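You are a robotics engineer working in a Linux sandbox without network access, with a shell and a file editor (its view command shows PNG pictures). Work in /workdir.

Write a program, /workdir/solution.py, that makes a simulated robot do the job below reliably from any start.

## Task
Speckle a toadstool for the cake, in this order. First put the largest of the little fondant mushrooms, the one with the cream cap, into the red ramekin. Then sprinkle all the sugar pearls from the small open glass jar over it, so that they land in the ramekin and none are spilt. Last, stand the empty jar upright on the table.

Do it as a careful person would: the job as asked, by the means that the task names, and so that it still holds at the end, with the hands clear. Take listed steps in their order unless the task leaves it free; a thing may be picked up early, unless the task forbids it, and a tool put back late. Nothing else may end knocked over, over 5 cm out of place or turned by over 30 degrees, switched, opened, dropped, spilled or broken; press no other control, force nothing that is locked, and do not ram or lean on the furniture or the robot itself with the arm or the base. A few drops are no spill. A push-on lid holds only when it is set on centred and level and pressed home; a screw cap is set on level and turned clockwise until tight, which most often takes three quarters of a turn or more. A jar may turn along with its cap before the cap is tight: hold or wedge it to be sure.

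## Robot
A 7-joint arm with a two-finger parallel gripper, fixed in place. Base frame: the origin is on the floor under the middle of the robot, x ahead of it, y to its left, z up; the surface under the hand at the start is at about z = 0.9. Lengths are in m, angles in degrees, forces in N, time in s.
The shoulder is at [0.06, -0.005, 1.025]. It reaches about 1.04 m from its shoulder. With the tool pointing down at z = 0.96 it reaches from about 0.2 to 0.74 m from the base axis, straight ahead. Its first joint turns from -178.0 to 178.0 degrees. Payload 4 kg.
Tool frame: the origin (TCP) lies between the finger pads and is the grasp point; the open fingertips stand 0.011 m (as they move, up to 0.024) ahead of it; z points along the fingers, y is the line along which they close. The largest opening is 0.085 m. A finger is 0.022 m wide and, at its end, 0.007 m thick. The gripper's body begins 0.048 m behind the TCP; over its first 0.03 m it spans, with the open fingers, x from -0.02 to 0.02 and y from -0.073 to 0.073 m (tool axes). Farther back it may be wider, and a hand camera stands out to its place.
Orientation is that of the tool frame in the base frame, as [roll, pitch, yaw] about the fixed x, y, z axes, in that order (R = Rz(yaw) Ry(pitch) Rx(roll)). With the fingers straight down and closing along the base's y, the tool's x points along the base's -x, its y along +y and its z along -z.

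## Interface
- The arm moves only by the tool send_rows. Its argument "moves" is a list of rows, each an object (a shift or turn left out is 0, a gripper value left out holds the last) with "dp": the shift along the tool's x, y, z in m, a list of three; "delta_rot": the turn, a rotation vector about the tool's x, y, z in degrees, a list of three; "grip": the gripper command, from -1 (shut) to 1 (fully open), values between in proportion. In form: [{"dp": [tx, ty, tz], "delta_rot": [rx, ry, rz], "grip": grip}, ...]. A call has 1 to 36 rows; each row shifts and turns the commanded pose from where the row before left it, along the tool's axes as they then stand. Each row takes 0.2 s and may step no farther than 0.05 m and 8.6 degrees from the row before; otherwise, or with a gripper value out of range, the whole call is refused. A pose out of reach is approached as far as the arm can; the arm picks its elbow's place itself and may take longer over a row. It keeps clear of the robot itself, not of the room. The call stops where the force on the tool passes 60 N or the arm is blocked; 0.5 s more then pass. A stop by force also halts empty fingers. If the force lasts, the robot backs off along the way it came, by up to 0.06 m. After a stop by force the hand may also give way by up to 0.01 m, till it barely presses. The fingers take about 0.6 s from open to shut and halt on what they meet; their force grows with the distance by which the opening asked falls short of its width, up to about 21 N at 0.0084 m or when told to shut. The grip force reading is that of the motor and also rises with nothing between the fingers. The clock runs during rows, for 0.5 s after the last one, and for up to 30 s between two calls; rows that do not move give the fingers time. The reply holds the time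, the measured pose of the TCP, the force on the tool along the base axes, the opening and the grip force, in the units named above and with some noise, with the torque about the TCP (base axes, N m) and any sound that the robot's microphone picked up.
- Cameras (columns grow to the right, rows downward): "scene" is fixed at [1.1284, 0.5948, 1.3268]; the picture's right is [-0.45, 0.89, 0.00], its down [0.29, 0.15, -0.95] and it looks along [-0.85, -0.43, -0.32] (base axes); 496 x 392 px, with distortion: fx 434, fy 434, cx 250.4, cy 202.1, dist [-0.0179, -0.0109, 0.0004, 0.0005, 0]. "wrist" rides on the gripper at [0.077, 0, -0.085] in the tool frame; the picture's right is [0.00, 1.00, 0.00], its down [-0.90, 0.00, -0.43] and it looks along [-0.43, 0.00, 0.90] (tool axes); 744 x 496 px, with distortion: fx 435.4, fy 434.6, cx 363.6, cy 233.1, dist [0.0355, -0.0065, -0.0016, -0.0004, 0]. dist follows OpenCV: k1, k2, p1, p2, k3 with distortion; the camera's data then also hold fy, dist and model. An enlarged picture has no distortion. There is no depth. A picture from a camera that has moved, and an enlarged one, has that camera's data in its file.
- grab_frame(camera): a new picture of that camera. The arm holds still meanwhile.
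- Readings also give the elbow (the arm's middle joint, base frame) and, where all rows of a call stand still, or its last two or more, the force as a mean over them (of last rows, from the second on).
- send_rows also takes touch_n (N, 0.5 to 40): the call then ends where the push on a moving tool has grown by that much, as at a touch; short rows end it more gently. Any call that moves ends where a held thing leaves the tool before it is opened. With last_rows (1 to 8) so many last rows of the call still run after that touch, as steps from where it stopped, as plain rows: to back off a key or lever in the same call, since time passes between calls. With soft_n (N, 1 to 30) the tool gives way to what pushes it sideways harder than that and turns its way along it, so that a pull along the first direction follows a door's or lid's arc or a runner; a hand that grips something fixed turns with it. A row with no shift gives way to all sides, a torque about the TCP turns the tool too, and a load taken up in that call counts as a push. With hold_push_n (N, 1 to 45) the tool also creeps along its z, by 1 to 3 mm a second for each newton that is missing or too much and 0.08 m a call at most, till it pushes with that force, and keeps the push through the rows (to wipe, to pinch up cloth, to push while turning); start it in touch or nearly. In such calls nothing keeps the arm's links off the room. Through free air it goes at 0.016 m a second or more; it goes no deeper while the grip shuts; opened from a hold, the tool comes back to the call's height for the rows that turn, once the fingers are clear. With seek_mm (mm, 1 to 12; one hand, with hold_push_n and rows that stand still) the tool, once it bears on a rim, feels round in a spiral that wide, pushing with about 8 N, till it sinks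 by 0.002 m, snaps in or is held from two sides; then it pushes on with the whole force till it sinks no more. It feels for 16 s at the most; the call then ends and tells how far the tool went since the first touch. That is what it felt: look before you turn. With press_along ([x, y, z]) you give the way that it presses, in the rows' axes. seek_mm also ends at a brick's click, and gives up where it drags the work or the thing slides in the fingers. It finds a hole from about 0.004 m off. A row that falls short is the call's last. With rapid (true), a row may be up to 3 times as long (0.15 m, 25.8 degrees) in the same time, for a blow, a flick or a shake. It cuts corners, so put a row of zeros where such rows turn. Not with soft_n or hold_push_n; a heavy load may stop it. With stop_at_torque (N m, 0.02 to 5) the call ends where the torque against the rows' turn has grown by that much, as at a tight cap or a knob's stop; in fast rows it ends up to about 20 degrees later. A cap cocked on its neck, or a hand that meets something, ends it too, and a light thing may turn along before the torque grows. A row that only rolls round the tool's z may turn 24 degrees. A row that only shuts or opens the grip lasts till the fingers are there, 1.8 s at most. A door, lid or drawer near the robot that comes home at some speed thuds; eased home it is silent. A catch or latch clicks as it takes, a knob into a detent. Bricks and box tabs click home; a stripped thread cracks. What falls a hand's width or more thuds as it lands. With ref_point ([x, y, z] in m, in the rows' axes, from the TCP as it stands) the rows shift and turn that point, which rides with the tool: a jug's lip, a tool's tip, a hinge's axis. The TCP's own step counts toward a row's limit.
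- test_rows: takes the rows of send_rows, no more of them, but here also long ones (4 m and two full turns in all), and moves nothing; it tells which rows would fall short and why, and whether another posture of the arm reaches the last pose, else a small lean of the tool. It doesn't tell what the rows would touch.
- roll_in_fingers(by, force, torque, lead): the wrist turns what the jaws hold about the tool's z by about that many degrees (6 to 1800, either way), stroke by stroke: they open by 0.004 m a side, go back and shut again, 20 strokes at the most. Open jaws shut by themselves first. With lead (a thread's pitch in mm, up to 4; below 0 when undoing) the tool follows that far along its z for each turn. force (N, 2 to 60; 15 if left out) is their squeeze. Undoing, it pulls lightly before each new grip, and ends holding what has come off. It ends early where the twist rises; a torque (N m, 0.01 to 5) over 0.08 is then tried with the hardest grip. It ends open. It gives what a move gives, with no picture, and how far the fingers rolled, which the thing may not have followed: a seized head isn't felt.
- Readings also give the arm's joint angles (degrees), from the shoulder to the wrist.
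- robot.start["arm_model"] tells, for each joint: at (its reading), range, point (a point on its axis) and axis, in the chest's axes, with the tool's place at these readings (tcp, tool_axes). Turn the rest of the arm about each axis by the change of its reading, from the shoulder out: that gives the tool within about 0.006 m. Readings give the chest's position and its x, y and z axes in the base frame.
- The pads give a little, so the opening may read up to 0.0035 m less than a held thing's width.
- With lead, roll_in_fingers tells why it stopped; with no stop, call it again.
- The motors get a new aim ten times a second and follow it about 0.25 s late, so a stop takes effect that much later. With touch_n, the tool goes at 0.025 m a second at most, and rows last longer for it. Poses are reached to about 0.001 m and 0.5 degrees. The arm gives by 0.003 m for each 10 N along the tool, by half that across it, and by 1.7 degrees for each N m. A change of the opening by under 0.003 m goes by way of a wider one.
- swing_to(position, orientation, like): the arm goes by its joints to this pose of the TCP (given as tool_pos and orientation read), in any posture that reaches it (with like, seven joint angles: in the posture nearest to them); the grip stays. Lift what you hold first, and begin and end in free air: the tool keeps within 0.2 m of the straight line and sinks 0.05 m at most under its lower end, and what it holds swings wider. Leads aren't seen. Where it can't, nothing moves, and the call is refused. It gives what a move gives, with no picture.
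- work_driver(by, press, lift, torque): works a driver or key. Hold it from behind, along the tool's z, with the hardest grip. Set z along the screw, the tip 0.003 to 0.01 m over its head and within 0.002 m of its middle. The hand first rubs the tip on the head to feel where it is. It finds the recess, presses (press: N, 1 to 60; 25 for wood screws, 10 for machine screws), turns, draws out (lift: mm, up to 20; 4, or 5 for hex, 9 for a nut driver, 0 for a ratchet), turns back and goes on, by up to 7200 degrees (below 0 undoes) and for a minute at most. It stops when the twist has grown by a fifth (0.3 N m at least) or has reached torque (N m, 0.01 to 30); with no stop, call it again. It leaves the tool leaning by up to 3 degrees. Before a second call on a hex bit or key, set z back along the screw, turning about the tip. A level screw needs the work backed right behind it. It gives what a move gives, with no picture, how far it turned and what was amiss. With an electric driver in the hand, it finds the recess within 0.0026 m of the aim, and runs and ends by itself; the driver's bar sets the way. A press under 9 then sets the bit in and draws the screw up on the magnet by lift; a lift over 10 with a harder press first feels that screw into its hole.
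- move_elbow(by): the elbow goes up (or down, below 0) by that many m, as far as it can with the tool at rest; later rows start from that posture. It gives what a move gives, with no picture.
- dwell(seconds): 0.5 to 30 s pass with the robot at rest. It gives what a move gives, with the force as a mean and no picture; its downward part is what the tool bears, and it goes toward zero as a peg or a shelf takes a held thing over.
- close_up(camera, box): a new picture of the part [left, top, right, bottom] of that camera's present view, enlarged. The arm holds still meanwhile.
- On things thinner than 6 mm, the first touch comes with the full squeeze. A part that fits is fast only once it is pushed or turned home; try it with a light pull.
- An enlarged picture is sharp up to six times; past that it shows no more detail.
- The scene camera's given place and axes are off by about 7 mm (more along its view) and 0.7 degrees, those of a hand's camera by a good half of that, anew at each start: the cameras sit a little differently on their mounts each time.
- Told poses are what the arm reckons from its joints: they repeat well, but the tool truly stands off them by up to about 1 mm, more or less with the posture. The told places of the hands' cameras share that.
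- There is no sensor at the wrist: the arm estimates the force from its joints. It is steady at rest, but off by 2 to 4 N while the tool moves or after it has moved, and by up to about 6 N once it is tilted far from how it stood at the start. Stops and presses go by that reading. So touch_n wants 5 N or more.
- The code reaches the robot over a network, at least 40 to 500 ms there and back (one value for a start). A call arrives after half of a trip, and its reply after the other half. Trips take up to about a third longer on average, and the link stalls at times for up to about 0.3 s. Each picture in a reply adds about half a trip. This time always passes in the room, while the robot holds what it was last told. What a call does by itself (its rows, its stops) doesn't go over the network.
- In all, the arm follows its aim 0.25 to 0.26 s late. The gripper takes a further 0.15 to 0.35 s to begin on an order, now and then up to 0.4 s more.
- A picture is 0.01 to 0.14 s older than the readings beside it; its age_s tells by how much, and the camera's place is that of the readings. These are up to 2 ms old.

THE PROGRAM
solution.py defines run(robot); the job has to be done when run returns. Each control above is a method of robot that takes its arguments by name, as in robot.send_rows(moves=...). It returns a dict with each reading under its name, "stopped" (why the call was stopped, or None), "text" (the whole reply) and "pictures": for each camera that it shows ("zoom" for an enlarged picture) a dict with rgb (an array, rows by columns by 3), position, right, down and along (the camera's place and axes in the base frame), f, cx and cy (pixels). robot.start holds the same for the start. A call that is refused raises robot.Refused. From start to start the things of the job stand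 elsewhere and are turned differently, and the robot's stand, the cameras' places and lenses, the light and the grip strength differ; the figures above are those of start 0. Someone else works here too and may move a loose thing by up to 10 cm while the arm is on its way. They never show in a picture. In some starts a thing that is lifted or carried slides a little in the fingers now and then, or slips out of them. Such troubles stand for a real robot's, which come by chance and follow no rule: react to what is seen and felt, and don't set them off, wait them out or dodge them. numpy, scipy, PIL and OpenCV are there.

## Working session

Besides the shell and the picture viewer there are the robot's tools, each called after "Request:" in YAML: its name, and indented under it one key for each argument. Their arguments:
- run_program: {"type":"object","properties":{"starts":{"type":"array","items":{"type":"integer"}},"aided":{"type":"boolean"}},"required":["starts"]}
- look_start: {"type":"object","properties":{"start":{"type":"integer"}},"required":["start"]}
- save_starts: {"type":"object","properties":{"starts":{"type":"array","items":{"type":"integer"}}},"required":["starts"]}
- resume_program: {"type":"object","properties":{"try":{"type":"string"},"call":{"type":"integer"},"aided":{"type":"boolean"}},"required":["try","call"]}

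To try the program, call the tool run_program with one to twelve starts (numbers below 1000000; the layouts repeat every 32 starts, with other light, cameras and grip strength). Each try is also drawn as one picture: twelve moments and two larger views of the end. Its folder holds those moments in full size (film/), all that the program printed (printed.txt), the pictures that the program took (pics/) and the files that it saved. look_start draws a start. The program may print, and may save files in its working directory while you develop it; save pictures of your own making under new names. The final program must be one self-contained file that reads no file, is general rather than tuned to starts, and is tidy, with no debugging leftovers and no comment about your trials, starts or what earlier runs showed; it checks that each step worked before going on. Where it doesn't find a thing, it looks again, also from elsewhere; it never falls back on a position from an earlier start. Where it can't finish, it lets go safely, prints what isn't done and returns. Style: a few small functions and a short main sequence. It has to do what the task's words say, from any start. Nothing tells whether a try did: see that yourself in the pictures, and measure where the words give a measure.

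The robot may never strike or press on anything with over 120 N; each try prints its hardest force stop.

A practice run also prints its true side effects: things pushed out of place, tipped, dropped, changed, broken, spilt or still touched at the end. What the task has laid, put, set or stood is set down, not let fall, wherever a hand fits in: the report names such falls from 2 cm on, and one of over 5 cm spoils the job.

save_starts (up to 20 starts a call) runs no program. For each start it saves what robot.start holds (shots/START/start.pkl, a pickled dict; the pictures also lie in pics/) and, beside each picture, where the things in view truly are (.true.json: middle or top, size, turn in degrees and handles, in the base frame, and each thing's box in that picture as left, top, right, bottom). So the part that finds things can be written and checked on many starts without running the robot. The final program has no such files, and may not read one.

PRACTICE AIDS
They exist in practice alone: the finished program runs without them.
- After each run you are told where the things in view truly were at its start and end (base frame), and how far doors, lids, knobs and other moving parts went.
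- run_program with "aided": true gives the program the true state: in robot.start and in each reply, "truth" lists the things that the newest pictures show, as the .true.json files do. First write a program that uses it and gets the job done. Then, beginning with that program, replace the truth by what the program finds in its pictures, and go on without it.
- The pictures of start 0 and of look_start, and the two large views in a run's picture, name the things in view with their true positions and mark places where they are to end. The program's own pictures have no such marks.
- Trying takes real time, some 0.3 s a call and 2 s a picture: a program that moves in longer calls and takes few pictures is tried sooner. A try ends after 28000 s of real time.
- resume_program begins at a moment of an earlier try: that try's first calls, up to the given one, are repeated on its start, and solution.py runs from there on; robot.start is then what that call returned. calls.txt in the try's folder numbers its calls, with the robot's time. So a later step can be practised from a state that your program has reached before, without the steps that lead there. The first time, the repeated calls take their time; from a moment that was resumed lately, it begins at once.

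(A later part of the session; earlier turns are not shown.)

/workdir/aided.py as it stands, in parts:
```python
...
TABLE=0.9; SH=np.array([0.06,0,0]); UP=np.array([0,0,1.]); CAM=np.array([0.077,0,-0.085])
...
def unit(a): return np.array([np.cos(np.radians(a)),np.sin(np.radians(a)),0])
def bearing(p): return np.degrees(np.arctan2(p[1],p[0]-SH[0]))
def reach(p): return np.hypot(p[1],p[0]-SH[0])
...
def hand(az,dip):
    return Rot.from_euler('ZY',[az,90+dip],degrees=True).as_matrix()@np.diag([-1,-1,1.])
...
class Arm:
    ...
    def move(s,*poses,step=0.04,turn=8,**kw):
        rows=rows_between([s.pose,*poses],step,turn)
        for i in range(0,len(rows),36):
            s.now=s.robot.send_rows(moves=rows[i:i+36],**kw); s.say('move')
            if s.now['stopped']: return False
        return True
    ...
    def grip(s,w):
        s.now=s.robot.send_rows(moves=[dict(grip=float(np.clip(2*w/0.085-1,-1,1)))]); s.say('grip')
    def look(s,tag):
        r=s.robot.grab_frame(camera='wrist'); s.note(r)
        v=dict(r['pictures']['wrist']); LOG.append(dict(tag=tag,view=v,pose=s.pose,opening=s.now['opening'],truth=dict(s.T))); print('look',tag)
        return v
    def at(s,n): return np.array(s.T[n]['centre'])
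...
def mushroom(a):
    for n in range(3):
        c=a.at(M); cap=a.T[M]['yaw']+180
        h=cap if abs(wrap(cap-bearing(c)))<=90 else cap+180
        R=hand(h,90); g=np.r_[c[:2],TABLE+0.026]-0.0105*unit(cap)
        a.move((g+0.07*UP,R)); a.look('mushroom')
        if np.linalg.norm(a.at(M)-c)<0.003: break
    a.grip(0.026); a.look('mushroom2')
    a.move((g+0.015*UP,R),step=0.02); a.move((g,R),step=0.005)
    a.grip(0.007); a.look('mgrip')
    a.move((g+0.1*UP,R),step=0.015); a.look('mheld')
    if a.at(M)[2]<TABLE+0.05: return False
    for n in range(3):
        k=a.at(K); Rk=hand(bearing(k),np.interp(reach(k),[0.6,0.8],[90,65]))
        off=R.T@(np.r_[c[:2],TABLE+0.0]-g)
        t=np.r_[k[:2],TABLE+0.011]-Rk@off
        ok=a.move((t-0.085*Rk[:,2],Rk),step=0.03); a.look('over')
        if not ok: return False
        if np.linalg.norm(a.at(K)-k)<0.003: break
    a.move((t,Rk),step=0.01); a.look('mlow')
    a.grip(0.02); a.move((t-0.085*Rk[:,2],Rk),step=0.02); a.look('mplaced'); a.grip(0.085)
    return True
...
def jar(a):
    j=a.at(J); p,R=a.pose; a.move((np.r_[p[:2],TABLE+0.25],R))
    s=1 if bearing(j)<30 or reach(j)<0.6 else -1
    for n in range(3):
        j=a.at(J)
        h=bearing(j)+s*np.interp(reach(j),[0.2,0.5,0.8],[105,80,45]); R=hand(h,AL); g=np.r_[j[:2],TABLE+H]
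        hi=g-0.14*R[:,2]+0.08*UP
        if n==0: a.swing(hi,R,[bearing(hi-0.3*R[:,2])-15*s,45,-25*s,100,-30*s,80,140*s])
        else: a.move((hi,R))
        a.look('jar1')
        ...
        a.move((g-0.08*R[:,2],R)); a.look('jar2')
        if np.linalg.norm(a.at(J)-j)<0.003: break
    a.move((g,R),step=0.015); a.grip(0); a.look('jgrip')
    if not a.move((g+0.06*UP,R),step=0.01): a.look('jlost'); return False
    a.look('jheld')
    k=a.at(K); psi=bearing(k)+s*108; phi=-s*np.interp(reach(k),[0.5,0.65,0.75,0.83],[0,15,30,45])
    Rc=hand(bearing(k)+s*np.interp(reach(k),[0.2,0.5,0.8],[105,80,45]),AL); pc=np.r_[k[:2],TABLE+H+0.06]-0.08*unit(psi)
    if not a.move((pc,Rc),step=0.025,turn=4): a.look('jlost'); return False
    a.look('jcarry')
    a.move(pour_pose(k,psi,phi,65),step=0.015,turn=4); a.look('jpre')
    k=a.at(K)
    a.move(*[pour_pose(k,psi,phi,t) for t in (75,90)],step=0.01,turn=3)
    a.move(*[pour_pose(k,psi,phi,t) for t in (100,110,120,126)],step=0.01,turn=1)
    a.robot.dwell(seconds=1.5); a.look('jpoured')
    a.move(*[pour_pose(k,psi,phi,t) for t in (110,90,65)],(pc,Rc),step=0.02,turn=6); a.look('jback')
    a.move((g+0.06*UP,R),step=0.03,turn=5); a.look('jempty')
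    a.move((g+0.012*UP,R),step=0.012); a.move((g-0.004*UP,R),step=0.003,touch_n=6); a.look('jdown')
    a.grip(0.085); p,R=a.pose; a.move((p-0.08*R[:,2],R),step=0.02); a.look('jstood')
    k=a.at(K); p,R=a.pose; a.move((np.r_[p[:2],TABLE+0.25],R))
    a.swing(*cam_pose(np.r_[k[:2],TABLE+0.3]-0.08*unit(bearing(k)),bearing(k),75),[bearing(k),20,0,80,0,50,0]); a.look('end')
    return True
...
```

View /workdir/v/a.png

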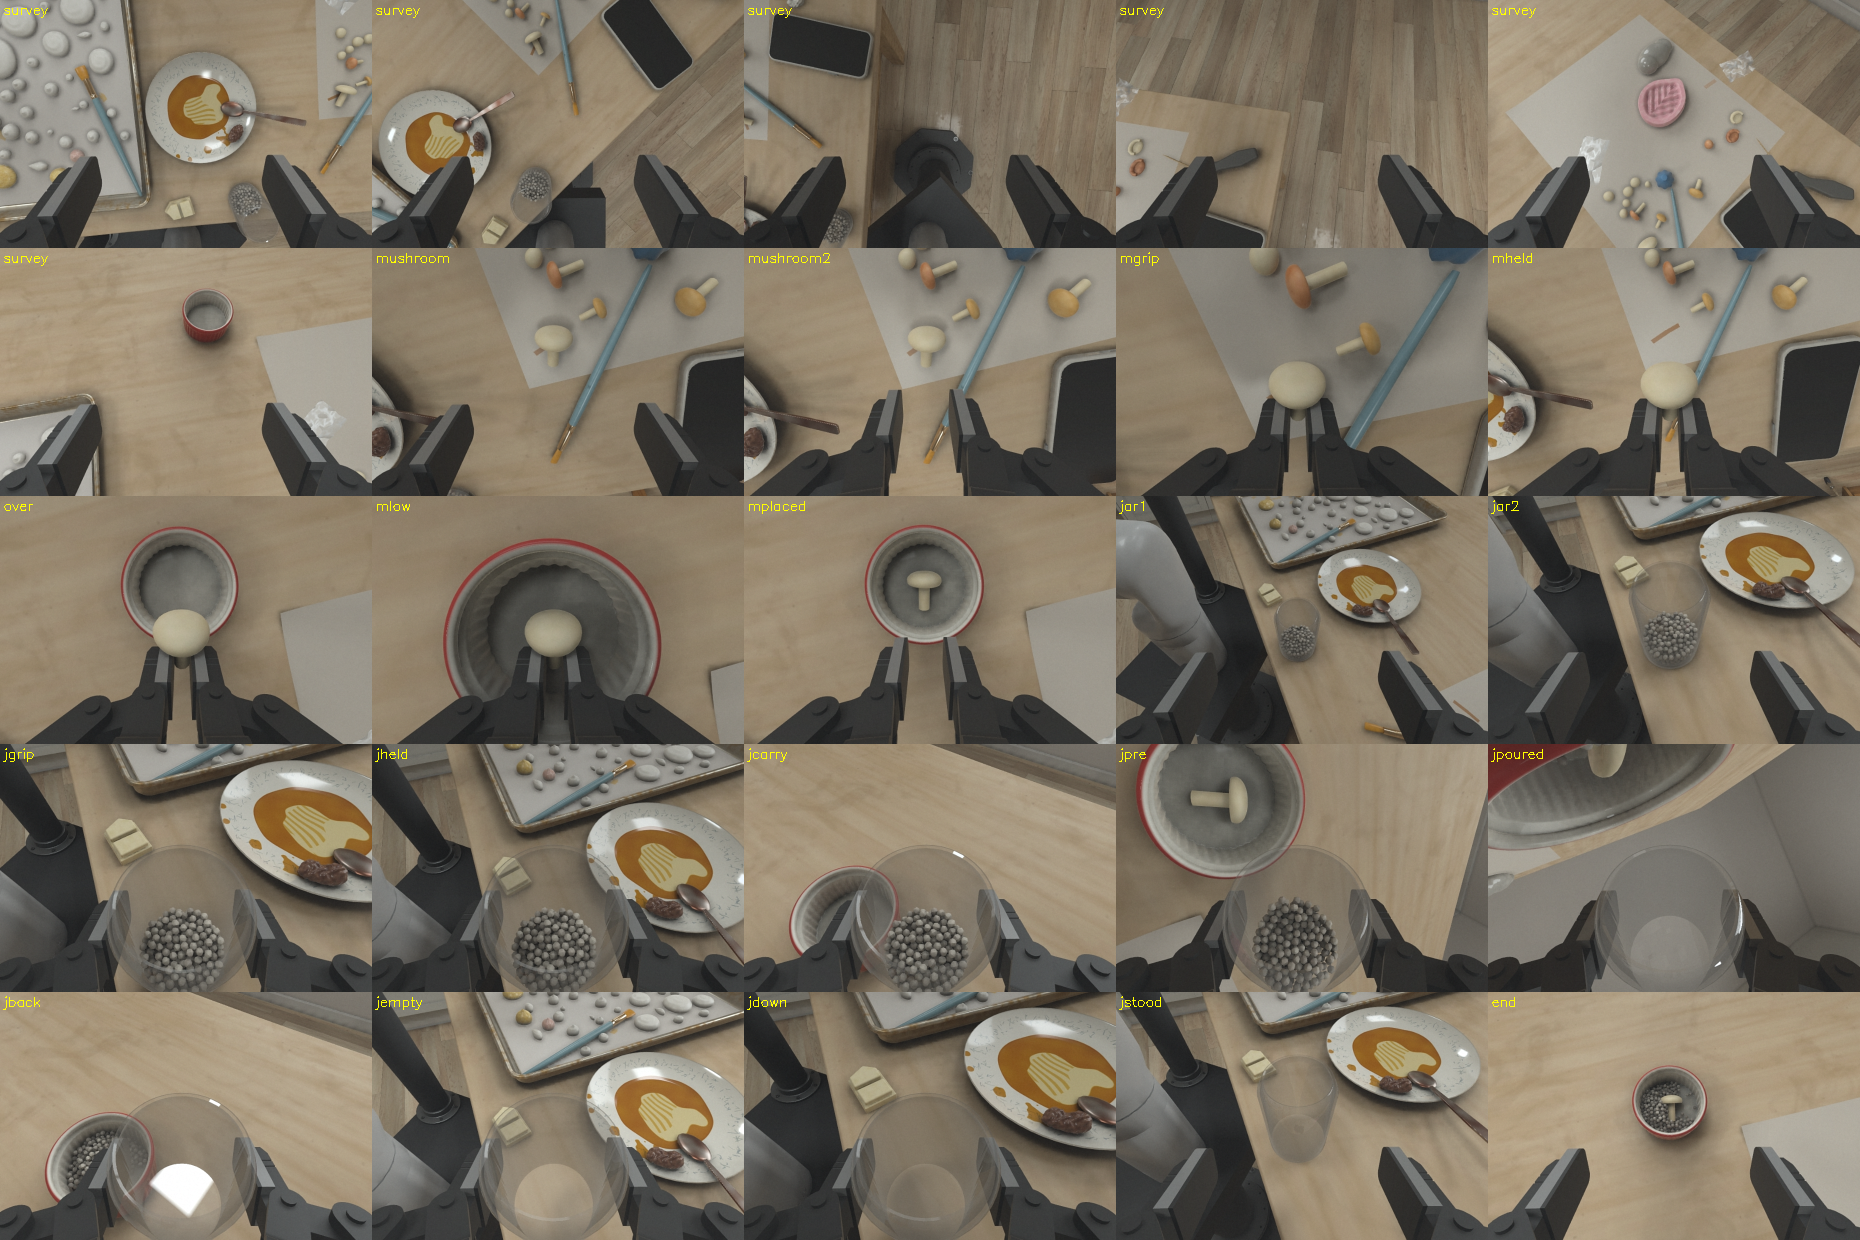

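```bash
cd /workdir; python3 - <<'E'
s=open('aided.py').read()
s=s.replace("LOG=[]\n","LOG=[]\nimport builtins\n_f=open('trace.txt','w')\ndef print(*a): builtins.print(*a,file=_f,flush=True)\n")
s=s.replace("j=a.at(J); p,R=a.pose; a.move((np.r_[p[:2],TABLE+0.25],R))","j=a.at(J); p,R=a.pose; a.move((p+0.03*UP,R),(SH+min(reach(p),0.55)*unit(bearing(p))+UP*(TABLE+0.25),hand(bearing(p),70)))")
s=s.replace("a.grip(0.026); a.look('mushroom2')","a.grip(0.026)").replace("a.grip(0.007)","a.grip(0.0077)").replace("; a.look('mlow')","").replace("; a.look('jcarry')","").replace("    a.look('jcarry')\n","").replace("; a.look('jback')","")
open('aided.py','w').write(s)
E
cp aided.py solution.py
```

```text
(no output)
```

Request:
run_program:
  starts: [1,4,5,10,14,17,21,22,25,28,30,31]
  aided: true

```text
start 1: the program ran to its end; ended at 115 s after 58 calls; force stops 0; side effects: none; picture: runs/008_start1/film.png
truly, at the start (base frame, m): fondant mushroom middle [0.577, 0.027, 0.913], turned -150.0 degrees; ramekin middle [0.681, 0.269, 0.923], turned -39.0 degrees; open jar of sugar pearls middle [0.361, -0.003, 0.942], turned 23.0 degrees; work table top [0.58, 0.396, 0.9], turned 135.0 degrees; unpainted meringue drop middle [0.261, 0.304, 0.912], turned 143.0 degrees; pink painted meringue drop middle [0.217, 0.304, 0.912], turned 131.0 degrees; wide paintbrush middle [0.284, 0.283, 0.909], turned 63.0 degrees; meringue stem middle [0.209, 0.276, 0.909], turned 141.0 degrees; unpainted meringue drop middle [0.295, 0.263, 0.91], turned 131.0 degrees; unpainted meringue drop middle [0.224, 0.333, 0.91], turned 137.0 degrees; unpainted meringue drop middle [0.311, 0.305, 0.909], turned 146.0 degrees; yellow painted meringue drop middle [0.171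, 0.305, 0.915], turned 138.0 degrees; unpainted meringue drop middle [0.293, 0.348, 0.909], turned 147.0 degrees; meringue stem middle [0.277, 0.356, 0.906], turned 139.0 degrees; unpainted meringue drop middle [0.22, 0.363, 0.908], turned 130.0 degrees; meringue stem middle [0.16, 0.344, 0.909], turned 129.0 degrees
truly, at the end (base frame, m): fondant mushroom middle [0.681, 0.268, 0.921], turned -152.0 degrees; ramekin middle [0.681, 0.269, 0.923], turned -39.0 degrees; open jar of sugar pearls middle [0.361, -0.003, 0.942], turned 23.0 degrees; work table top [0.58, 0.396, 0.9], turned 135.0 degrees; cling film scrap middle [0.709, 0.132, 0.903], its own corners [[0.751, 0.147, 0.906], [0.674, 0.161, 0.901], [0.669, 0.114, 0.907], [0.742, 0.101, 0.907]], 92% lying open; white chocolate button middle [0.652, 0.096, 0.904], turned 135.0 degrees; chocolatey teaspoon middle [0.466, 0.115, 0.924], turned 119.0 degrees; white chocolate button middle [0.627, 0.071, 0.904], turned 135.0 degrees; white chocolate button middle [0.642, 0.068, 0.904], turned 135.0 degrees; white chocolate button middle [0.659, 0.066, 0.904], turned 135.0 degrees; fondant mushroom middle [0.631, 0.047, 0.908], turned -39.0 degrees; paint plate middle [0.412, 0.194, 0.91], turned 135.0 degrees; white chocolate button middle [0.673, 0.055, 0.904], turned 135.0 degrees; ganache lump middle [0.418, 0.125, 0.921], turned -173.0 degrees; white chocolate button middle [0.67, 0.034, 0.904], turned 135.0 degrees; blue plunger middle [0.677, 0.007, 0.931], slid to -0.0 (shut 0.0, open 0.005)
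truly, parts that move: blue plunger slides from 0 (shut) to 5 (open) mm: -0 at the start, -0 to -0 on the way, -0 at the end; phone side button slides from 0 (shut) to 1 (open) mm: -0 at the start, -0 to -0 on the way, -0 at the end

start 4: the program crashed; ended at 69 s after 43 calls; force stops 0; side effects: none; picture: runs/008_start4/film.png
truly, at the start (base frame, m): fondant mushroom middle [0.542, 0.062, 0.913], turned -150.0 degrees; ramekin middle [0.6, 0.369, 0.923], turned 98.0 degrees; open jar of sugar pearls middle [0.276, 0.073, 0.942], turned -54.0 degrees; work table top [0.544, 0.431, 0.9], turned 135.0 degrees; phone side button middle [0.502, -0.103, 0.905], slid to -0.0 (shut 0.0, open 0.001); phone middle [0.546, -0.118, 0.905], turned 128.0 degrees; fine paintbrush middle [0.526, 0.014, 0.904], turned -170.0 degrees; ganache lump middle [0.382, 0.16, 0.921], turned -173.0 degrees; chocolatey teaspoon middle [0.431, 0.15, 0.924], turned 119.0 degrees; icing lump middle [0.624, -0.135, 0.906], turned 74.0 degrees; fondant mushroom middle [0.58, 0.049, 0.907], turned 155.0 degrees; fondant mushroom middle [0.628, -0.01, 0.91], turned -21.0 degrees; white chocolate chunk middle [0.216, 0.144, 0.906], turned 147.0 degrees; icing spatula middle [0.638, -0.181, 0.907], turned 74.0 degrees; blue plunger middle [0.642, 0.042, 0.931], slid to -0.0 (shut 0.0, open 0.005); fondant mushroom middle [0.595, 0.083, 0.908], turned -39.0 degrees
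truly, at the end (base frame, m): ramekin middle [0.6, 0.369, 0.923], turned 98.0 degrees; open jar of sugar pearls middle [0.275, 0.076, 0.942], turned -59.0 degrees; work table top [0.544, 0.431, 0.9], turned 135.0 degrees; ganache lump middle [0.382, 0.16, 0.921], turned -173.0 degrees; white chocolate chunk middle [0.216, 0.144, 0.906], turned 147.0 degrees; chocolatey teaspoon middle [0.431, 0.15, 0.924], turned 119.0 degrees; paint plate middle [0.376, 0.23, 0.91], turned 135.0 degrees; fine paintbrush middle [0.526, 0.014, 0.904], turned -170.0 degrees; phone side button middle [0.502, -0.103, 0.905], slid to -0.0 (shut 0.0, open 0.001); unpainted meringue drop middle [0.26, 0.298, 0.91], turned 131.0 degrees; fondant mushroom middle [0.58, 0.049, 0.907], turned 155.0 degrees; phone middle [0.546, -0.118, 0.905], turned 128.0 degrees; fondant mushroom middle [0.595, 0.083, 0.908], turned -39.0 degrees; wide paintbrush middle [0.249, 0.318, 0.909], turned 63.0 degrees; meringue stem middle [0.173, 0.311, 0.909], turned 141.0 degrees; unpainted meringue drop middle [0.276, 0.34, 0.909], turned 146.0 degrees
truly, parts that move: phone side button slides from 0 (shut) to 1 (open) mm: -0 at the start, -0 to -0 on the way, -0 at the end; blue plunger slides from 0 (shut) to 5 (open) mm: -0 at the start, -0 to -0 on the way, -0 at the end
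Traceback (most recent call last):
  File "solution.py", line 126, in run
    if jar(a): break
       ~~~^^^
  File "solution.py", line 94, in jar
    if n==0: a.swing(hi,R,[bearing(hi-0.3*R[:,2])-15*s,45,-25*s,100,-30*s,80,140*s])
             ~~~~~~~^^^^^^^^^^^^^^^^^^^^^^^^^^^^^^^^^^^^^^^^^^^^^^^^^^^^^^^^^^^^^^^^
  File "solution.py", line 43, in swing
    s.now=s.robot.swing_to(position=p.tolist(),orientation=Rot.from_matrix(R).as_euler('xyz',degrees=True).tolist(),like=[float(x) for x in like]); s.say('swing')
          ~~~~~~~~~~~~~~~~^^^^^^^^^^^^^^^^^^^^^^^^^^^^^^^^^^^^^^^^^^^^^^^^^^^^^^^^^^^^^^^^^^^^^^^^^^^^^^^^^^^^^^^^^^^^^^^^^^^^^^^^^^^^^^^^^^^^^^^^
Refused: it found no way there; nothing moved

start 5: the program ran to its end; ended at 120 s after 58 calls; force stops 0; side effects: none; picture: runs/008_start5/film.png
truly, at the start (base frame, m): fondant mushroom middle [0.506, -0.044, 0.913], turned -150.0 degrees; ramekin middle [0.605, 0.324, 0.923], turned -135.0 degrees; open jar of sugar pearls middle [0.32, -0.069, 0.942], turned 93.0 degrees; work table top [0.509, 0.325, 0.9], turned 135.0 degrees; fine paintbrush middle [0.49, -0.092, 0.904], turned -170.0 degrees; ganache lump middle [0.347, 0.054, 0.921], turned -173.0 degrees; phone side button middle [0.466, -0.209, 0.905], slid to -0.0 (shut 0.0, open 0.001); chocolatey teaspoon middle [0.395, 0.044, 0.924], turned 119.0 degrees; phone middle [0.511, -0.225, 0.905], turned 128.0 degrees; fondant mushroom middle [0.545, -0.057, 0.907], turned 155.0 degrees; fondant mushroom middle [0.56, -0.024, 0.908], turned -39.0 degrees; blue plunger middle [0.607, -0.064, 0.931], slid to -0.0 (shut 0.0, open 0.005); fondant mushroom middle [0.592, -0.116, 0.91], turned -21.0 degrees; white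 chocolate button middle [0.556, 0.0, 0.904], turned 135.0 degrees; white chocolate chunk middle [0.181, 0.038, 0.906], turned 147.0 degrees; paint plate middle [0.341, 0.124, 0.91], turned 135.0 degrees
truly, at the end (base frame, m): fondant mushroom middle [0.606, 0.321, 0.921], turned -143.0 degrees; ramekin middle [0.605, 0.324, 0.923], turned -135.0 degrees; open jar of sugar pearls middle [0.32, -0.066, 0.942], turned 85.0 degrees; work table top [0.509, 0.325, 0.9], turned 135.0 degrees; unpainted meringue mushroom cap middle [0.38, 0.403, 0.91], turned 133.0 degrees; unpainted meringue mushroom cap middle [0.338, 0.379, 0.911], turned 139.0 degrees; unpainted meringue mushroom cap middle [0.297, 0.299, 0.91], turned 137.0 degrees; unpainted meringue drop middle [0.331, 0.423, 0.91], turned 145.0 degrees; cling film scrap middle [0.638, 0.061, 0.903], its own corners [[0.68, 0.077, 0.906], [0.603, 0.09, 0.901], [0.598, 0.043, 0.907], [0.671, 0.03, 0.907]], 92% lying open; paint plate middle [0.341, 0.124, 0.91], turned 135.0 degrees; chocolatey teaspoon middle [0.395, 0.044, 0.924], turned 119.0 degrees; white chocolate button middle [0.581, 0.026, 0.904], turned 135.0 degrees; unpainted meringue mushroom cap middle [0.273, 0.372, 0.91], turned 125.0 degrees; white chocolate button middle [0.556, 0.0, 0.904], turned 135.0 degrees; ganache lump middle [0.347, 0.054, 0.921], turned -173.0 degrees; white chocolate button middle [0.571, -0.003, 0.904], turned 135.0 degrees
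truly, parts that move: phone side button slides from 0 (shut) to 1 (open) mm: -0 at the start, -0 to -0 on the way, -0 at the end; blue plunger slides from 0 (shut) to 5 (open) mm: -0 at the start, -0 to -0 on the way, -0 at the end

start 10: the program ran to its end; ended at 98 s after 58 calls; force stops 0; side effects: none; picture: runs/008_start10/film.png
truly, at the start (base frame, m): fondant mushroom middle [0.506, -0.044, 0.913], turned -150.0 degrees; ramekin middle [0.521, 0.337, 0.923], turned -161.0 degrees; open jar of sugar pearls middle [0.514, 0.091, 0.942], turned 134.0 degrees; work table top [0.509, 0.325, 0.9], turned 135.0 degrees; paint plate middle [0.341, 0.124, 0.91], turned 135.0 degrees; chocolatey teaspoon middle [0.395, 0.044, 0.924], turned 119.0 degrees; unpainted meringue drop middle [0.344, 0.328, 0.909], turned 144.0 degrees; unpainted meringue mushroom cap middle [0.297, 0.299, 0.91], turned 137.0 degrees; ganache lump middle [0.347, 0.054, 0.921], turned -173.0 degrees; unpainted meringue drop middle [0.383, 0.362, 0.909], turned 144.0 degrees; meringue stem middle [0.312, 0.346, 0.908], turned 137.0 degrees; unpainted meringue drop middle [0.241, 0.234, 0.909], turned 146.0 degrees; unpainted meringue mushroom cap middle [0.338, 0.379, 0.911], turned 139.0 degrees; wide paintbrush middle [0.214, 0.212, 0.909], turned 63.0 degrees; unpainted meringue mushroom cap middle [0.38, 0.403, 0.91], turned 133.0 degrees; unpainted meringue mushroom cap middle [0.273, 0.372, 0.91], turned 125.0 degrees
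truly, at the end (base frame, m): fondant mushroom middle [0.524, 0.335, 0.921], turned -138.0 degrees; ramekin middle [0.521, 0.337, 0.923], turned -161.0 degrees; open jar of sugar pearls middle [0.513, 0.092, 0.942], turned 141.0 degrees; work table top [0.509, 0.325, 0.9], turned 135.0 degrees; unpainted meringue drop middle [0.383, 0.362, 0.909], turned 144.0 degrees; unpainted meringue drop middle [0.344, 0.328, 0.909], turned 144.0 degrees; unpainted meringue mushroom cap middle [0.38, 0.403, 0.91], turned 133.0 degrees; unpainted meringue mushroom cap middle [0.338, 0.379, 0.911], turned 139.0 degrees; meringue stem middle [0.312, 0.346, 0.908], turned 137.0 degrees; unpainted meringue mushroom cap middle [0.297, 0.299, 0.91], turned 137.0 degrees; unpainted meringue drop middle [0.331, 0.423, 0.91], turned 145.0 degrees; unpainted meringue mushroom cap middle [0.273, 0.372, 0.91], turned 125.0 degrees; paint plate middle [0.341, 0.124, 0.91], turned 135.0 degrees; unpainted meringue drop middle [0.241, 0.234, 0.909], turned 146.0 degrees; chocolatey teaspoon middle [0.395, 0.044, 0.924], turned 119.0 degrees; unpainted meringue mushroom cap middle [0.262, 0.435, 0.911], turned 131.0 degrees
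truly, parts that move: blue plunger slides from 0 (shut) to 5 (open) mm: -0 at the start, -0 to -0 on the way, -0 at the end; phone side button slides from 0 (shut) to 1 (open) mm: -0 at the start, -0 to -0 on the way, -0 at the end

start 14: the program ran to its end; ended at 125 s after 73 calls; force stops 0; side effects: fondant mushroom tipped; sugar pearls tipped; spilled 4 ml or g; fondant mushroom was pushed out of place; fine brush was pushed out of place; something was spilt; picture: runs/008_start14/film.png
truly, at the start (base frame, m): fondant mushroom middle [0.506, -0.044, 0.913], turned -150.0 degrees; ramekin middle [0.614, 0.201, 0.923], turned -39.0 degrees; open jar of sugar pearls middle [0.403, -0.197, 0.942], turned 36.0 degrees; work table top [0.509, 0.325, 0.9], turned 135.0 degrees; chocolatey teaspoon middle [0.395, 0.044, 0.924], turned 119.0 degrees; paint plate middle [0.341, 0.124, 0.91], turned 135.0 degrees; ganache lump middle [0.347, 0.054, 0.921], turned -173.0 degrees; unpainted meringue drop middle [0.344, 0.328, 0.909], turned 144.0 degrees; unpainted meringue mushroom cap middle [0.297, 0.299, 0.91], turned 137.0 degrees; unpainted meringue drop middle [0.383, 0.362, 0.909], turned 144.0 degrees; unpainted meringue drop middle [0.241, 0.234, 0.909], turned 146.0 degrees; meringue stem middle [0.312, 0.346, 0.908], turned 137.0 degrees; wide paintbrush middle [0.214, 0.212, 0.909], turned 63.0 degrees; unpainted meringue mushroom cap middle [0.338, 0.379, 0.911], turned 139.0 degrees; white chocolate button middle [0.581, 0.026, 0.904], turned 135.0 degrees; unpainted meringue mushroom cap middle [0.38, 0.403, 0.91], turned 133.0 degrees
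truly, at the end (base frame, m): fondant mushroom middle [0.611, 0.2, 0.921], turned -158.0 degrees; ramekin middle [0.614, 0.201, 0.923], turned -39.0 degrees; open jar of sugar pearls middle [0.542, -0.116, 0.929], turned 65.0 degrees; work table top [0.509, 0.325, 0.9], turned 135.0 degrees; cling film scrap middle [0.638, 0.061, 0.903], its own corners [[0.681, 0.077, 0.905], [0.603, 0.09, 0.901], [0.598, 0.043, 0.907], [0.671, 0.03, 0.907]], 92% lying open; white chocolate button middle [0.581, 0.026, 0.904], turned 135.0 degrees; chocolatey teaspoon middle [0.395, 0.044, 0.924], turned 119.0 degrees; white chocolate button middle [0.556, 0.0, 0.904], turned 135.0 degrees; white chocolate button middle [0.571, -0.003, 0.904], turned 135.0 degrees; white chocolate button middle [0.588, -0.005, 0.904], turned 135.0 degrees; fondant mushroom middle [0.56, -0.023, 0.908], turned -39.0 degrees; paint plate middle [0.341, 0.124, 0.91], turned 135.0 degrees; white chocolate button middle [0.602, -0.015, 0.904], turned 135.0 degrees; ganache lump middle [0.347, 0.054, 0.921], turned -173.0 degrees; white chocolate button middle [0.599, -0.036, 0.904], turned 135.0 degrees; blue plunger middle [0.607, -0.064, 0.931], slid to -0.0 (shut 0.0, open 0.005)
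truly, parts that move: blue plunger slides from 0 (shut) to 5 (open) mm: -0 at the start, -0 to -0 on the way, -0 at the end; phone side button slides from 0 (shut) to 1 (open) mm: -0 at the start, -0 to -0 on the way, -0 at the end

start 17: the program ran to its end; ended at 105 s after 58 calls; force stops 0; side effects: none; picture: runs/008_start17/film.png
truly, at the start (base frame, m): fondant mushroom middle [0.506, 0.027, 0.913], turned -150.0 degrees; ramekin middle [0.569, 0.282, 0.923], turned -62.0 degrees; open jar of sugar pearls middle [0.33, -0.013, 0.942], turned -68.0 degrees; work table top [0.509, 0.396, 0.9], turned 135.0 degrees; ganache lump middle [0.347, 0.125, 0.921], turned -173.0 degrees; chocolatey teaspoon middle [0.395, 0.115, 0.924], turned 119.0 degrees; paint plate middle [0.341, 0.194, 0.91], turned 135.0 degrees; fine paintbrush middle [0.49, -0.022, 0.904], turned -170.0 degrees; fondant mushroom middle [0.56, 0.047, 0.908], turned -39.0 degrees; fondant mushroom middle [0.545, 0.014, 0.907], turned 155.0 degrees; white chocolate button middle [0.556, 0.071, 0.904], turned 135.0 degrees; white chocolate chunk middle [0.181, 0.109, 0.906], turned 147.0 degrees; white chocolate button middle [0.571, 0.068, 0.904], turned 135.0 degrees; blue plunger middle [0.607, 0.007, 0.931], slid to -0.0 (shut 0.0, open 0.005); white chocolate button middle [0.581, 0.096, 0.904], turned 135.0 degrees; white chocolate button middle [0.588, 0.066, 0.904], turned 135.0 degrees
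truly, at the end (base frame, m): fondant mushroom middle [0.57, 0.28, 0.921], turned -146.0 degrees; ramekin middle [0.569, 0.282, 0.923], turned -62.0 degrees; open jar of sugar pearls middle [0.33, -0.013, 0.942], turned -68.0 degrees; work table top [0.509, 0.396, 0.9], turned 135.0 degrees; chocolatey teaspoon middle [0.395, 0.115, 0.924], turned 119.0 degrees; paint plate middle [0.341, 0.194, 0.91], turned 135.0 degrees; white chocolate button middle [0.581, 0.096, 0.904], turned 135.0 degrees; ganache lump middle [0.347, 0.125, 0.921], turned -173.0 degrees; cling film scrap middle [0.638, 0.132, 0.903], its own corners [[0.68, 0.147, 0.906], [0.603, 0.161, 0.901], [0.598, 0.114, 0.907], [0.671, 0.101, 0.907]], 92% lying open; white chocolate button middle [0.556, 0.071, 0.904], turned 135.0 degrees; white chocolate button middle [0.571, 0.068, 0.904], turned 135.0 degrees; fondant mushroom middle [0.56, 0.047, 0.908], turned -39.0 degrees; white chocolate button middle [0.588, 0.066, 0.904], turned 135.0 degrees; unpainted meringue drop middle [0.344, 0.399, 0.909], turned 144.0 degrees; white chocolate button middle [0.602, 0.055, 0.904], turned 135.0 degrees; unpainted meringue drop middle [0.383, 0.433, 0.909], turned 144.0 degrees
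truly, parts that move: blue plunger slides from 0 (shut) to 5 (open) mm: -0 at the start, -0 to -0 on the way, -0 at the end; phone side button slides from 0 (shut) to 1 (open) mm: -0 at the start, -0 to -0 on the way, -0 at the end

start 21: the program ran to its end; ended at 107 s after 58 calls; force stops 0; side effects: none; picture: runs/008_start21/film.png
truly, at the start (base frame, m): fondant mushroom middle [0.506, 0.098, 0.913], turned -150.0 degrees; ramekin middle [0.518, 0.481, 0.923], turned -111.0 degrees; open jar of sugar pearls middle [0.313, 0.034, 0.942], turned 118.0 degrees; work table top [0.509, 0.467, 0.9], turned 135.0 degrees; ganache lump middle [0.347, 0.196, 0.921], turned -173.0 degrees; chocolatey teaspoon middle [0.395, 0.185, 0.924], turned 119.0 degrees; fine paintbrush middle [0.49, 0.049, 0.904], turned -170.0 degrees; paint plate middle [0.341, 0.265, 0.91], turned 135.0 degrees; fondant mushroom middle [0.545, 0.085, 0.907], turned 155.0 degrees; fondant mushroom middle [0.56, 0.118, 0.908], turned -39.0 degrees; white chocolate chunk middle [0.181, 0.179, 0.906], turned 147.0 degrees; phone side button middle [0.466, -0.067, 0.905], slid to -0.0 (shut 0.0, open 0.001); white chocolate button middle [0.556, 0.141, 0.904], turned 135.0 degrees; blue plunger middle [0.607, 0.078, 0.931], slid to -0.0 (shut 0.0, open 0.005); white chocolate button middle [0.571, 0.138, 0.904], turned 135.0 degrees; white chocolate button middle [0.581, 0.167, 0.904], turned 135.0 degrees
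truly, at the end (base frame, m): fondant mushroom middle [0.518, 0.479, 0.921], turned -130.0 degrees; ramekin middle [0.518, 0.481, 0.923], turned -111.0 degrees; open jar of sugar pearls middle [0.313, 0.034, 0.942], turned 118.0 degrees; work table top [0.509, 0.467, 0.9], turned 135.0 degrees; unpainted meringue drop middle [0.344, 0.469, 0.909], turned 144.0 degrees; unpainted meringue mushroom cap middle [0.38, 0.544, 0.91], turned 133.0 degrees; unpainted meringue mushroom cap middle [0.338, 0.52, 0.911], turned 139.0 degrees; meringue stem middle [0.312, 0.487, 0.908], turned 137.0 degrees; unpainted meringue mushroom cap middle [0.297, 0.44, 0.91], turned 137.0 degrees; unpainted meringue drop middle [0.331, 0.564, 0.91], turned 145.0 degrees; paint plate middle [0.341, 0.265, 0.91], turned 135.0 degrees; unpainted meringue drop middle [0.308, 0.559, 0.91], turned 143.0 degrees; unpainted meringue mushroom cap middle [0.273, 0.513, 0.91], turned 125.0 degrees; chocolatey teaspoon middle [0.395, 0.185, 0.924], turned 119.0 degrees; unpainted meringue drop middle [0.241, 0.375, 0.909], turned 146.0 degrees; ganache lump middle [0.347, 0.196, 0.921], turned -173.0 degrees
truly, parts that move: phone side button slides from 0 (shut) to 1 (open) mm: -0 at the start, -0 to -0 on the way, -0 at the end; blue plunger slides from 0 (shut) to 5 (open) mm: -0 at the start, -0 to -0 on the way, -0 at the end

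start 22: the program ran to its end; ended at 115 s after 69 calls; force stops 0; side effects: none; picture: runs/008_start22/film.png
truly, at the start (base frame, m): fondant mushroom middle [0.506, 0.098, 0.913], turned -150.0 degrees; ramekin middle [0.669, 0.424, 0.923], turned -8.0 degrees; open jar of sugar pearls middle [0.27, 0.089, 0.942], turned -53.0 degrees; work table top [0.509, 0.467, 0.9], turned 135.0 degrees; ganache lump middle [0.347, 0.196, 0.921], turned -173.0 degrees; chocolatey teaspoon middle [0.395, 0.185, 0.924], turned 119.0 degrees; paint plate middle [0.341, 0.265, 0.91], turned 135.0 degrees; fine paintbrush middle [0.49, 0.049, 0.904], turned -170.0 degrees; white chocolate chunk middle [0.181, 0.179, 0.906], turned 147.0 degrees; fondant mushroom middle [0.545, 0.085, 0.907], turned 155.0 degrees; fondant mushroom middle [0.56, 0.118, 0.908], turned -39.0 degrees; white chocolate button middle [0.556, 0.141, 0.904], turned 135.0 degrees; phone side button middle [0.466, -0.067, 0.905], slid to -0.0 (shut 0.0, open 0.001); white chocolate button middle [0.571, 0.138, 0.904], turned 135.0 degrees; blue plunger middle [0.607, 0.078, 0.931], slid to -0.0 (shut 0.0, open 0.005); white chocolate button middle [0.581, 0.167, 0.904], turned 135.0 degrees
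truly, at the end (base frame, m): fondant mushroom middle [0.663, 0.421, 0.921], turned -142.0 degrees; ramekin middle [0.666, 0.423, 0.923], turned -9.0 degrees; open jar of sugar pearls middle [0.267, 0.092, 0.942], turned -54.0 degrees; work table top [0.509, 0.467, 0.9], turned 135.0 degrees; cling film scrap middle [0.638, 0.202, 0.903], its own corners [[0.68, 0.218, 0.906], [0.603, 0.232, 0.901], [0.598, 0.185, 0.907], [0.671, 0.172, 0.907]], 92% lying open; white chocolate button middle [0.581, 0.167, 0.904], turned 135.0 degrees; white chocolate button middle [0.556, 0.141, 0.904], turned 135.0 degrees; white chocolate button middle [0.571, 0.138, 0.904], turned 135.0 degrees; white chocolate button middle [0.588, 0.137, 0.904], turned 135.0 degrees; unpainted meringue drop middle [0.383, 0.504, 0.909], turned 144.0 degrees; white chocolate button middle [0.602, 0.126, 0.904], turned 135.0 degrees; fondant mushroom middle [0.56, 0.118, 0.908], turned -39.0 degrees; chocolatey teaspoon middle [0.395, 0.185, 0.924], turned 119.0 degrees; unpainted meringue drop middle [0.344, 0.469, 0.909], turned 144.0 degrees; unpainted meringue mushroom cap middle [0.38, 0.544, 0.91], turned 133.0 degrees; white chocolate button middle [0.599, 0.105, 0.904], turned 135.0 degrees
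truly, parts that move: phone side button slides from 0 (shut) to 1 (open) mm: -0 at the start, -0 to -0 on the way, -0 at the end; blue plunger slides from 0 (shut) to 5 (open) mm: -0 at the start, -0 to -0 on the way, -0 at the end

start 25: the program ran to its end; ended at 97 s after 58 calls; force stops 0; side effects: none; picture: runs/008_start25/film.png
truly, at the start (base frame, m): fondant mushroom middle [0.542, -0.009, 0.913], turned -150.0 degrees; ramekin middle [0.53, 0.344, 0.923], turned -124.0 degrees; open jar of sugar pearls middle [0.561, 0.145, 0.942], turned 54.0 degrees; work table top [0.544, 0.361, 0.9], turned 135.0 degrees; ganache lump middle [0.382, 0.089, 0.921], turned -173.0 degrees; chocolatey teaspoon middle [0.431, 0.079, 0.924], turned 119.0 degrees; fine paintbrush middle [0.526, -0.057, 0.904], turned -170.0 degrees; paint plate middle [0.376, 0.159, 0.91], turned 135.0 degrees; white chocolate chunk middle [0.216, 0.073, 0.906], turned 147.0 degrees; fondant mushroom middle [0.58, -0.021, 0.907], turned 155.0 degrees; phone side button middle [0.502, -0.173, 0.905], slid to -0.0 (shut 0.0, open 0.001); fondant mushroom middle [0.595, 0.012, 0.908], turned -39.0 degrees; white chocolate button middle [0.591, 0.035, 0.904], turned 135.0 degrees; blue plunger middle [0.642, -0.028, 0.931], slid to -0.0 (shut 0.0, open 0.005); white chocolate button middle [0.606, 0.032, 0.904], turned 135.0 degrees; phone middle [0.546, -0.189, 0.905], turned 128.0 degrees
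truly, at the end (base frame, m): fondant mushroom middle [0.529, 0.344, 0.921], turned -140.0 degrees; ramekin middle [0.53, 0.344, 0.923], turned -124.0 degrees; open jar of sugar pearls middle [0.56, 0.145, 0.942], turned 54.0 degrees; work table top [0.544, 0.361, 0.9], turned 135.0 degrees; unpainted meringue drop middle [0.38, 0.363, 0.909], turned 144.0 degrees; unpainted meringue drop middle [0.418, 0.397, 0.909], turned 144.0 degrees; unpainted meringue mushroom cap middle [0.333, 0.334, 0.91], turned 137.0 degrees; meringue stem middle [0.347, 0.381, 0.908], turned 137.0 degrees; unpainted meringue mushroom cap middle [0.374, 0.414, 0.911], turned 139.0 degrees; unpainted meringue mushroom cap middle [0.415, 0.438, 0.91], turned 133.0 degrees; paint plate middle [0.376, 0.159, 0.91], turned 135.0 degrees; unpainted meringue drop middle [0.276, 0.269, 0.909], turned 146.0 degrees; unpainted meringue drop middle [0.366, 0.458, 0.91], turned 145.0 degrees; unpainted meringue mushroom cap middle [0.308, 0.407, 0.91], turned 125.0 degrees; chocolatey teaspoon middle [0.431, 0.079, 0.924], turned 119.0 degrees; unpainted meringue drop middle [0.278, 0.358, 0.908], turned 129.0 degrees
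truly, parts that move: phone side button slides from 0 (shut) to 1 (open) mm: -0 at the start, -0 to -0 on the way, -0 at the end; blue plunger slides from 0 (shut) to 5 (open) mm: -0 at the start, -0 to -0 on the way, -0 at the end

start 28: the program ran to its end; ended at 104 s after 58 calls; force stops 0; side effects: none; picture: runs/008_start28/film.png
truly, at the start (base frame, m): fondant mushroom middle [0.511, 0.273, 0.913], turned 75.0 degrees; ramekin middle [0.691, -0.146, 0.923], turned 152.0 degrees; open jar of sugar pearls middle [0.703, 0.438, 0.942], turned -91.0 degrees; work table top [0.77, 0.01, 0.9], turned 0.0 degrees; silicone leaf mould middle [0.332, 0.115, 0.908]; blue plunger middle [0.426, 0.216, 0.931], slid to -0.0 (shut 0.0, open 0.005); baking paper sheet middle [0.382, 0.12, 0.9], its own corners [[0.219, -0.07, 0.9], [0.545, -0.07, 0.904], [0.545, 0.31, 0.9], [0.219, 0.31, 0.9]], 100% lying open; grey fondant lump middle [0.271, 0.034, 0.914], turned 0.0 degrees; flower plunger mould middle [0.426, 0.216, 0.913], turned 0.0 degrees; fondant acorn middle [0.331, 0.229, 0.906], turned 0.0 degrees; cling film scrap middle [0.492, 0.106, 0.903], its own corners [[0.473, 0.065, 0.906], [0.537, 0.109, 0.901], [0.507, 0.146, 0.907], [0.447, 0.104, 0.907]], 92% lying open; white chocolate button middle [0.463, 0.185, 0.904], turned 0.0 degrees; white chocolate button middle [0.451, 0.202, 0.904], turned 0.0 degrees; white chocolate button middle [0.481, 0.188, 0.904], turned 0.0 degrees; fondant mushroom middle [0.399, 0.263, 0.91], turned -156.0 degrees; white chocolate button middle [0.507, 0.171, 0.904], turned 0.0 degrees
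truly, at the end (base frame, m): fondant mushroom middle [0.693, -0.145, 0.921], turned -9.0 degrees; ramekin middle [0.691, -0.146, 0.923], turned 152.0 degrees; open jar of sugar pearls middle [0.704, 0.438, 0.942], turned -90.0 degrees; work table top [0.77, 0.01, 0.9], turned 0.0 degrees; cling film scrap middle [0.492, 0.106, 0.903], its own corners [[0.473, 0.065, 0.906], [0.537, 0.109, 0.901], [0.507, 0.146, 0.907], [0.447, 0.104, 0.907]], 92% lying open; white chocolate button middle [0.507, 0.171, 0.904], turned 0.0 degrees; baking paper sheet middle [0.382, 0.12, 0.9], its own corners [[0.219, -0.07, 0.9], [0.545, -0.07, 0.904], [0.545, 0.31, 0.9], [0.219, 0.31, 0.9]], 100% lying open; unpainted meringue drop middle [0.885, 0.073, 0.909], turned 9.0 degrees; white chocolate button middle [0.481, 0.188, 0.904], turned 0.0 degrees; white chocolate button middle [0.463, 0.185, 0.904], turned 0.0 degrees; white chocolate button middle [0.494, 0.198, 0.904], turned 0.0 degrees; unpainted meringue mushroom cap middle [0.916, 0.047, 0.91], turned -2.0 degrees; white chocolate button middle [0.507, 0.207, 0.904], turned 0.0 degrees; fondant mushroom middle [0.487, 0.221, 0.908], turned -174.0 degrees; white chocolate button middle [0.451, 0.202, 0.904], turned 0.0 degrees; silicone leaf mould middle [0.332, 0.115, 0.908]
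truly, parts that move: blue plunger slides from 0 (shut) to 5 (open) mm: -0 at the start, -0 to -0 on the way, -0 at the end

start 30: the program ran to its end; ended at 117 s after 58 calls; force stops 0; side effects: none; picture: runs/008_start30/film.png
truly, at the start (base frame, m): fondant mushroom middle [0.577, 0.027, 0.913], turned -150.0 degrees; ramekin middle [0.595, 0.337, 0.923], turned 113.0 degrees; open jar of sugar pearls middle [0.38, 0.032, 0.942], turned 127.0 degrees; work table top [0.58, 0.396, 0.9], turned 135.0 degrees; yellow painted meringue drop middle [0.171, 0.305, 0.915], turned 138.0 degrees; meringue stem middle [0.16, 0.344, 0.909], turned 129.0 degrees; yellow painted meringue mushroom cap middle [0.11, 0.378, 0.91], turned 135.0 degrees; unpainted meringue drop middle [0.195, 0.38, 0.912], turned 128.0 degrees; unpainted meringue drop middle [0.144, 0.398, 0.91], turned 144.0 degrees; unpainted meringue drop middle [0.181, 0.412, 0.914], turned 138.0 degrees; unpainted meringue drop middle [0.224, 0.333, 0.91], turned 137.0 degrees; pink painted meringue drop middle [0.217, 0.304, 0.912], turned 131.0 degrees; unpainted meringue drop middle [0.22, 0.363, 0.908], turned 130.0 degrees; meringue stem middle [0.209, 0.276, 0.909], turned 141.0 degrees; half painted meringue drop middle [0.175, 0.445, 0.914], turned 139.0 degrees; unpainted meringue drop middle [0.223, 0.412, 0.911], turned 127.0 degrees
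truly, at the end (base frame, m): fondant mushroom middle [0.598, 0.334, 0.921], turned -142.0 degrees; ramekin middle [0.595, 0.337, 0.923], turned 113.0 degrees; open jar of sugar pearls middle [0.38, 0.033, 0.942], turned 127.0 degrees; work table top [0.58, 0.396, 0.9], turned 135.0 degrees; paint plate middle [0.412, 0.194, 0.91], turned 135.0 degrees; unpainted meringue drop middle [0.415, 0.399, 0.909], turned 144.0 degrees; unpainted meringue drop middle [0.453, 0.433, 0.909], turned 144.0 degrees; chocolatey teaspoon middle [0.466, 0.115, 0.924], turned 119.0 degrees; unpainted meringue mushroom cap middle [0.368, 0.37, 0.91], turned 137.0 degrees; meringue stem middle [0.382, 0.417, 0.908], turned 137.0 degrees; ganache lump middle [0.418, 0.125, 0.921], turned -173.0 degrees; unpainted meringue mushroom cap middle [0.409, 0.449, 0.911], turned 139.0 degrees; unpainted meringue mushroom cap middle [0.45, 0.473, 0.91], turned 133.0 degrees; unpainted meringue drop middle [0.311, 0.305, 0.909], turned 146.0 degrees; unpainted meringue drop middle [0.295, 0.263, 0.91], turned 131.0 degrees; wide paintbrush middle [0.284, 0.283, 0.909], turned 63.0 degrees
truly, parts that move: blue plunger slides from 0 (shut) to 5 (open) mm: -0 at the start, -0 to -0 on the way, -0 at the end; phone side button slides from 0 (shut) to 1 (open) mm: -0 at the start, -0 to -0 on the way, -0 at the end

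start 31: the program ran to its end; ended at 118 s after 69 calls; force stops 0; side effects: sugar pearls tipped; spilled 4 ml or g; sugar pearls was dropped, not set down; something was spilt; picture: runs/008_start31/film.png
truly, at the start (base frame, m): fondant mushroom middle [0.542, -0.009, 0.913], turned -150.0 degrees; ramekin middle [0.713, 0.334, 0.923], turned 151.0 degrees; open jar of sugar pearls middle [0.325, -0.006, 0.942], turned 55.0 degrees; work table top [0.544, 0.361, 0.9], turned 135.0 degrees; ganache lump middle [0.382, 0.089, 0.921], turned -173.0 degrees; chocolatey teaspoon middle [0.431, 0.079, 0.924], turned 119.0 degrees; paint plate middle [0.376, 0.159, 0.91], turned 135.0 degrees; white chocolate chunk middle [0.216, 0.073, 0.906], turned 147.0 degrees; unpainted meringue drop middle [0.26, 0.228, 0.91], turned 131.0 degrees; wide paintbrush middle [0.249, 0.247, 0.909], turned 63.0 degrees; unpainted meringue drop middle [0.276, 0.269, 0.909], turned 146.0 degrees; unpainted meringue drop middle [0.225, 0.268, 0.912], turned 143.0 degrees; fine paintbrush middle [0.526, -0.057, 0.904], turned -170.0 degrees; meringue stem middle [0.173, 0.24, 0.909], turned 141.0 degrees; white chocolate button middle [0.591, 0.035, 0.904], turned 135.0 degrees; fondant mushroom middle [0.595, 0.012, 0.908], turned -39.0 degrees
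truly, at the end (base frame, m): fondant mushroom middle [0.71, 0.332, 0.921], turned -150.0 degrees; ramekin middle [0.713, 0.334, 0.923], turned 152.0 degrees; open jar of sugar pearls middle [0.514, 0.084, 0.929], turned 100.0 degrees; work table top [0.544, 0.361, 0.9], turned 135.0 degrees; fondant mushroom middle [0.595, 0.012, 0.908], turned -39.0 degrees; fondant mushroom middle [0.58, -0.021, 0.907], turned 155.0 degrees; white chocolate button middle [0.591, 0.035, 0.904], turned 135.0 degrees; fine paintbrush middle [0.526, -0.057, 0.904], turned -170.0 degrees; white chocolate button middle [0.606, 0.032, 0.904], turned 135.0 degrees; blue plunger middle [0.642, -0.028, 0.931], slid to -0.0 (shut 0.0, open 0.005); white chocolate button middle [0.623, 0.03, 0.904], turned 135.0 degrees; white chocolate button middle [0.617, 0.061, 0.904], turned 135.0 degrees; chocolatey teaspoon middle [0.43, 0.078, 0.925], turned 115.0 degrees; white chocolate button middle [0.634, -0.001, 0.904], turned 135.0 degrees; white chocolate button middle [0.638, 0.02, 0.904], turned 135.0 degrees; flower plunger mould middle [0.642, -0.028, 0.913], turned 135.0 degrees
truly, parts that move: blue plunger slides from 0 (shut) to 5 (open) mm: -0 at the start, -0 to -0 on the way, -0 at the end; phone side button slides from 0 (shut) to 1 (open) mm: -0 at the start, -0 to -0 on the way, -0 at the end
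```

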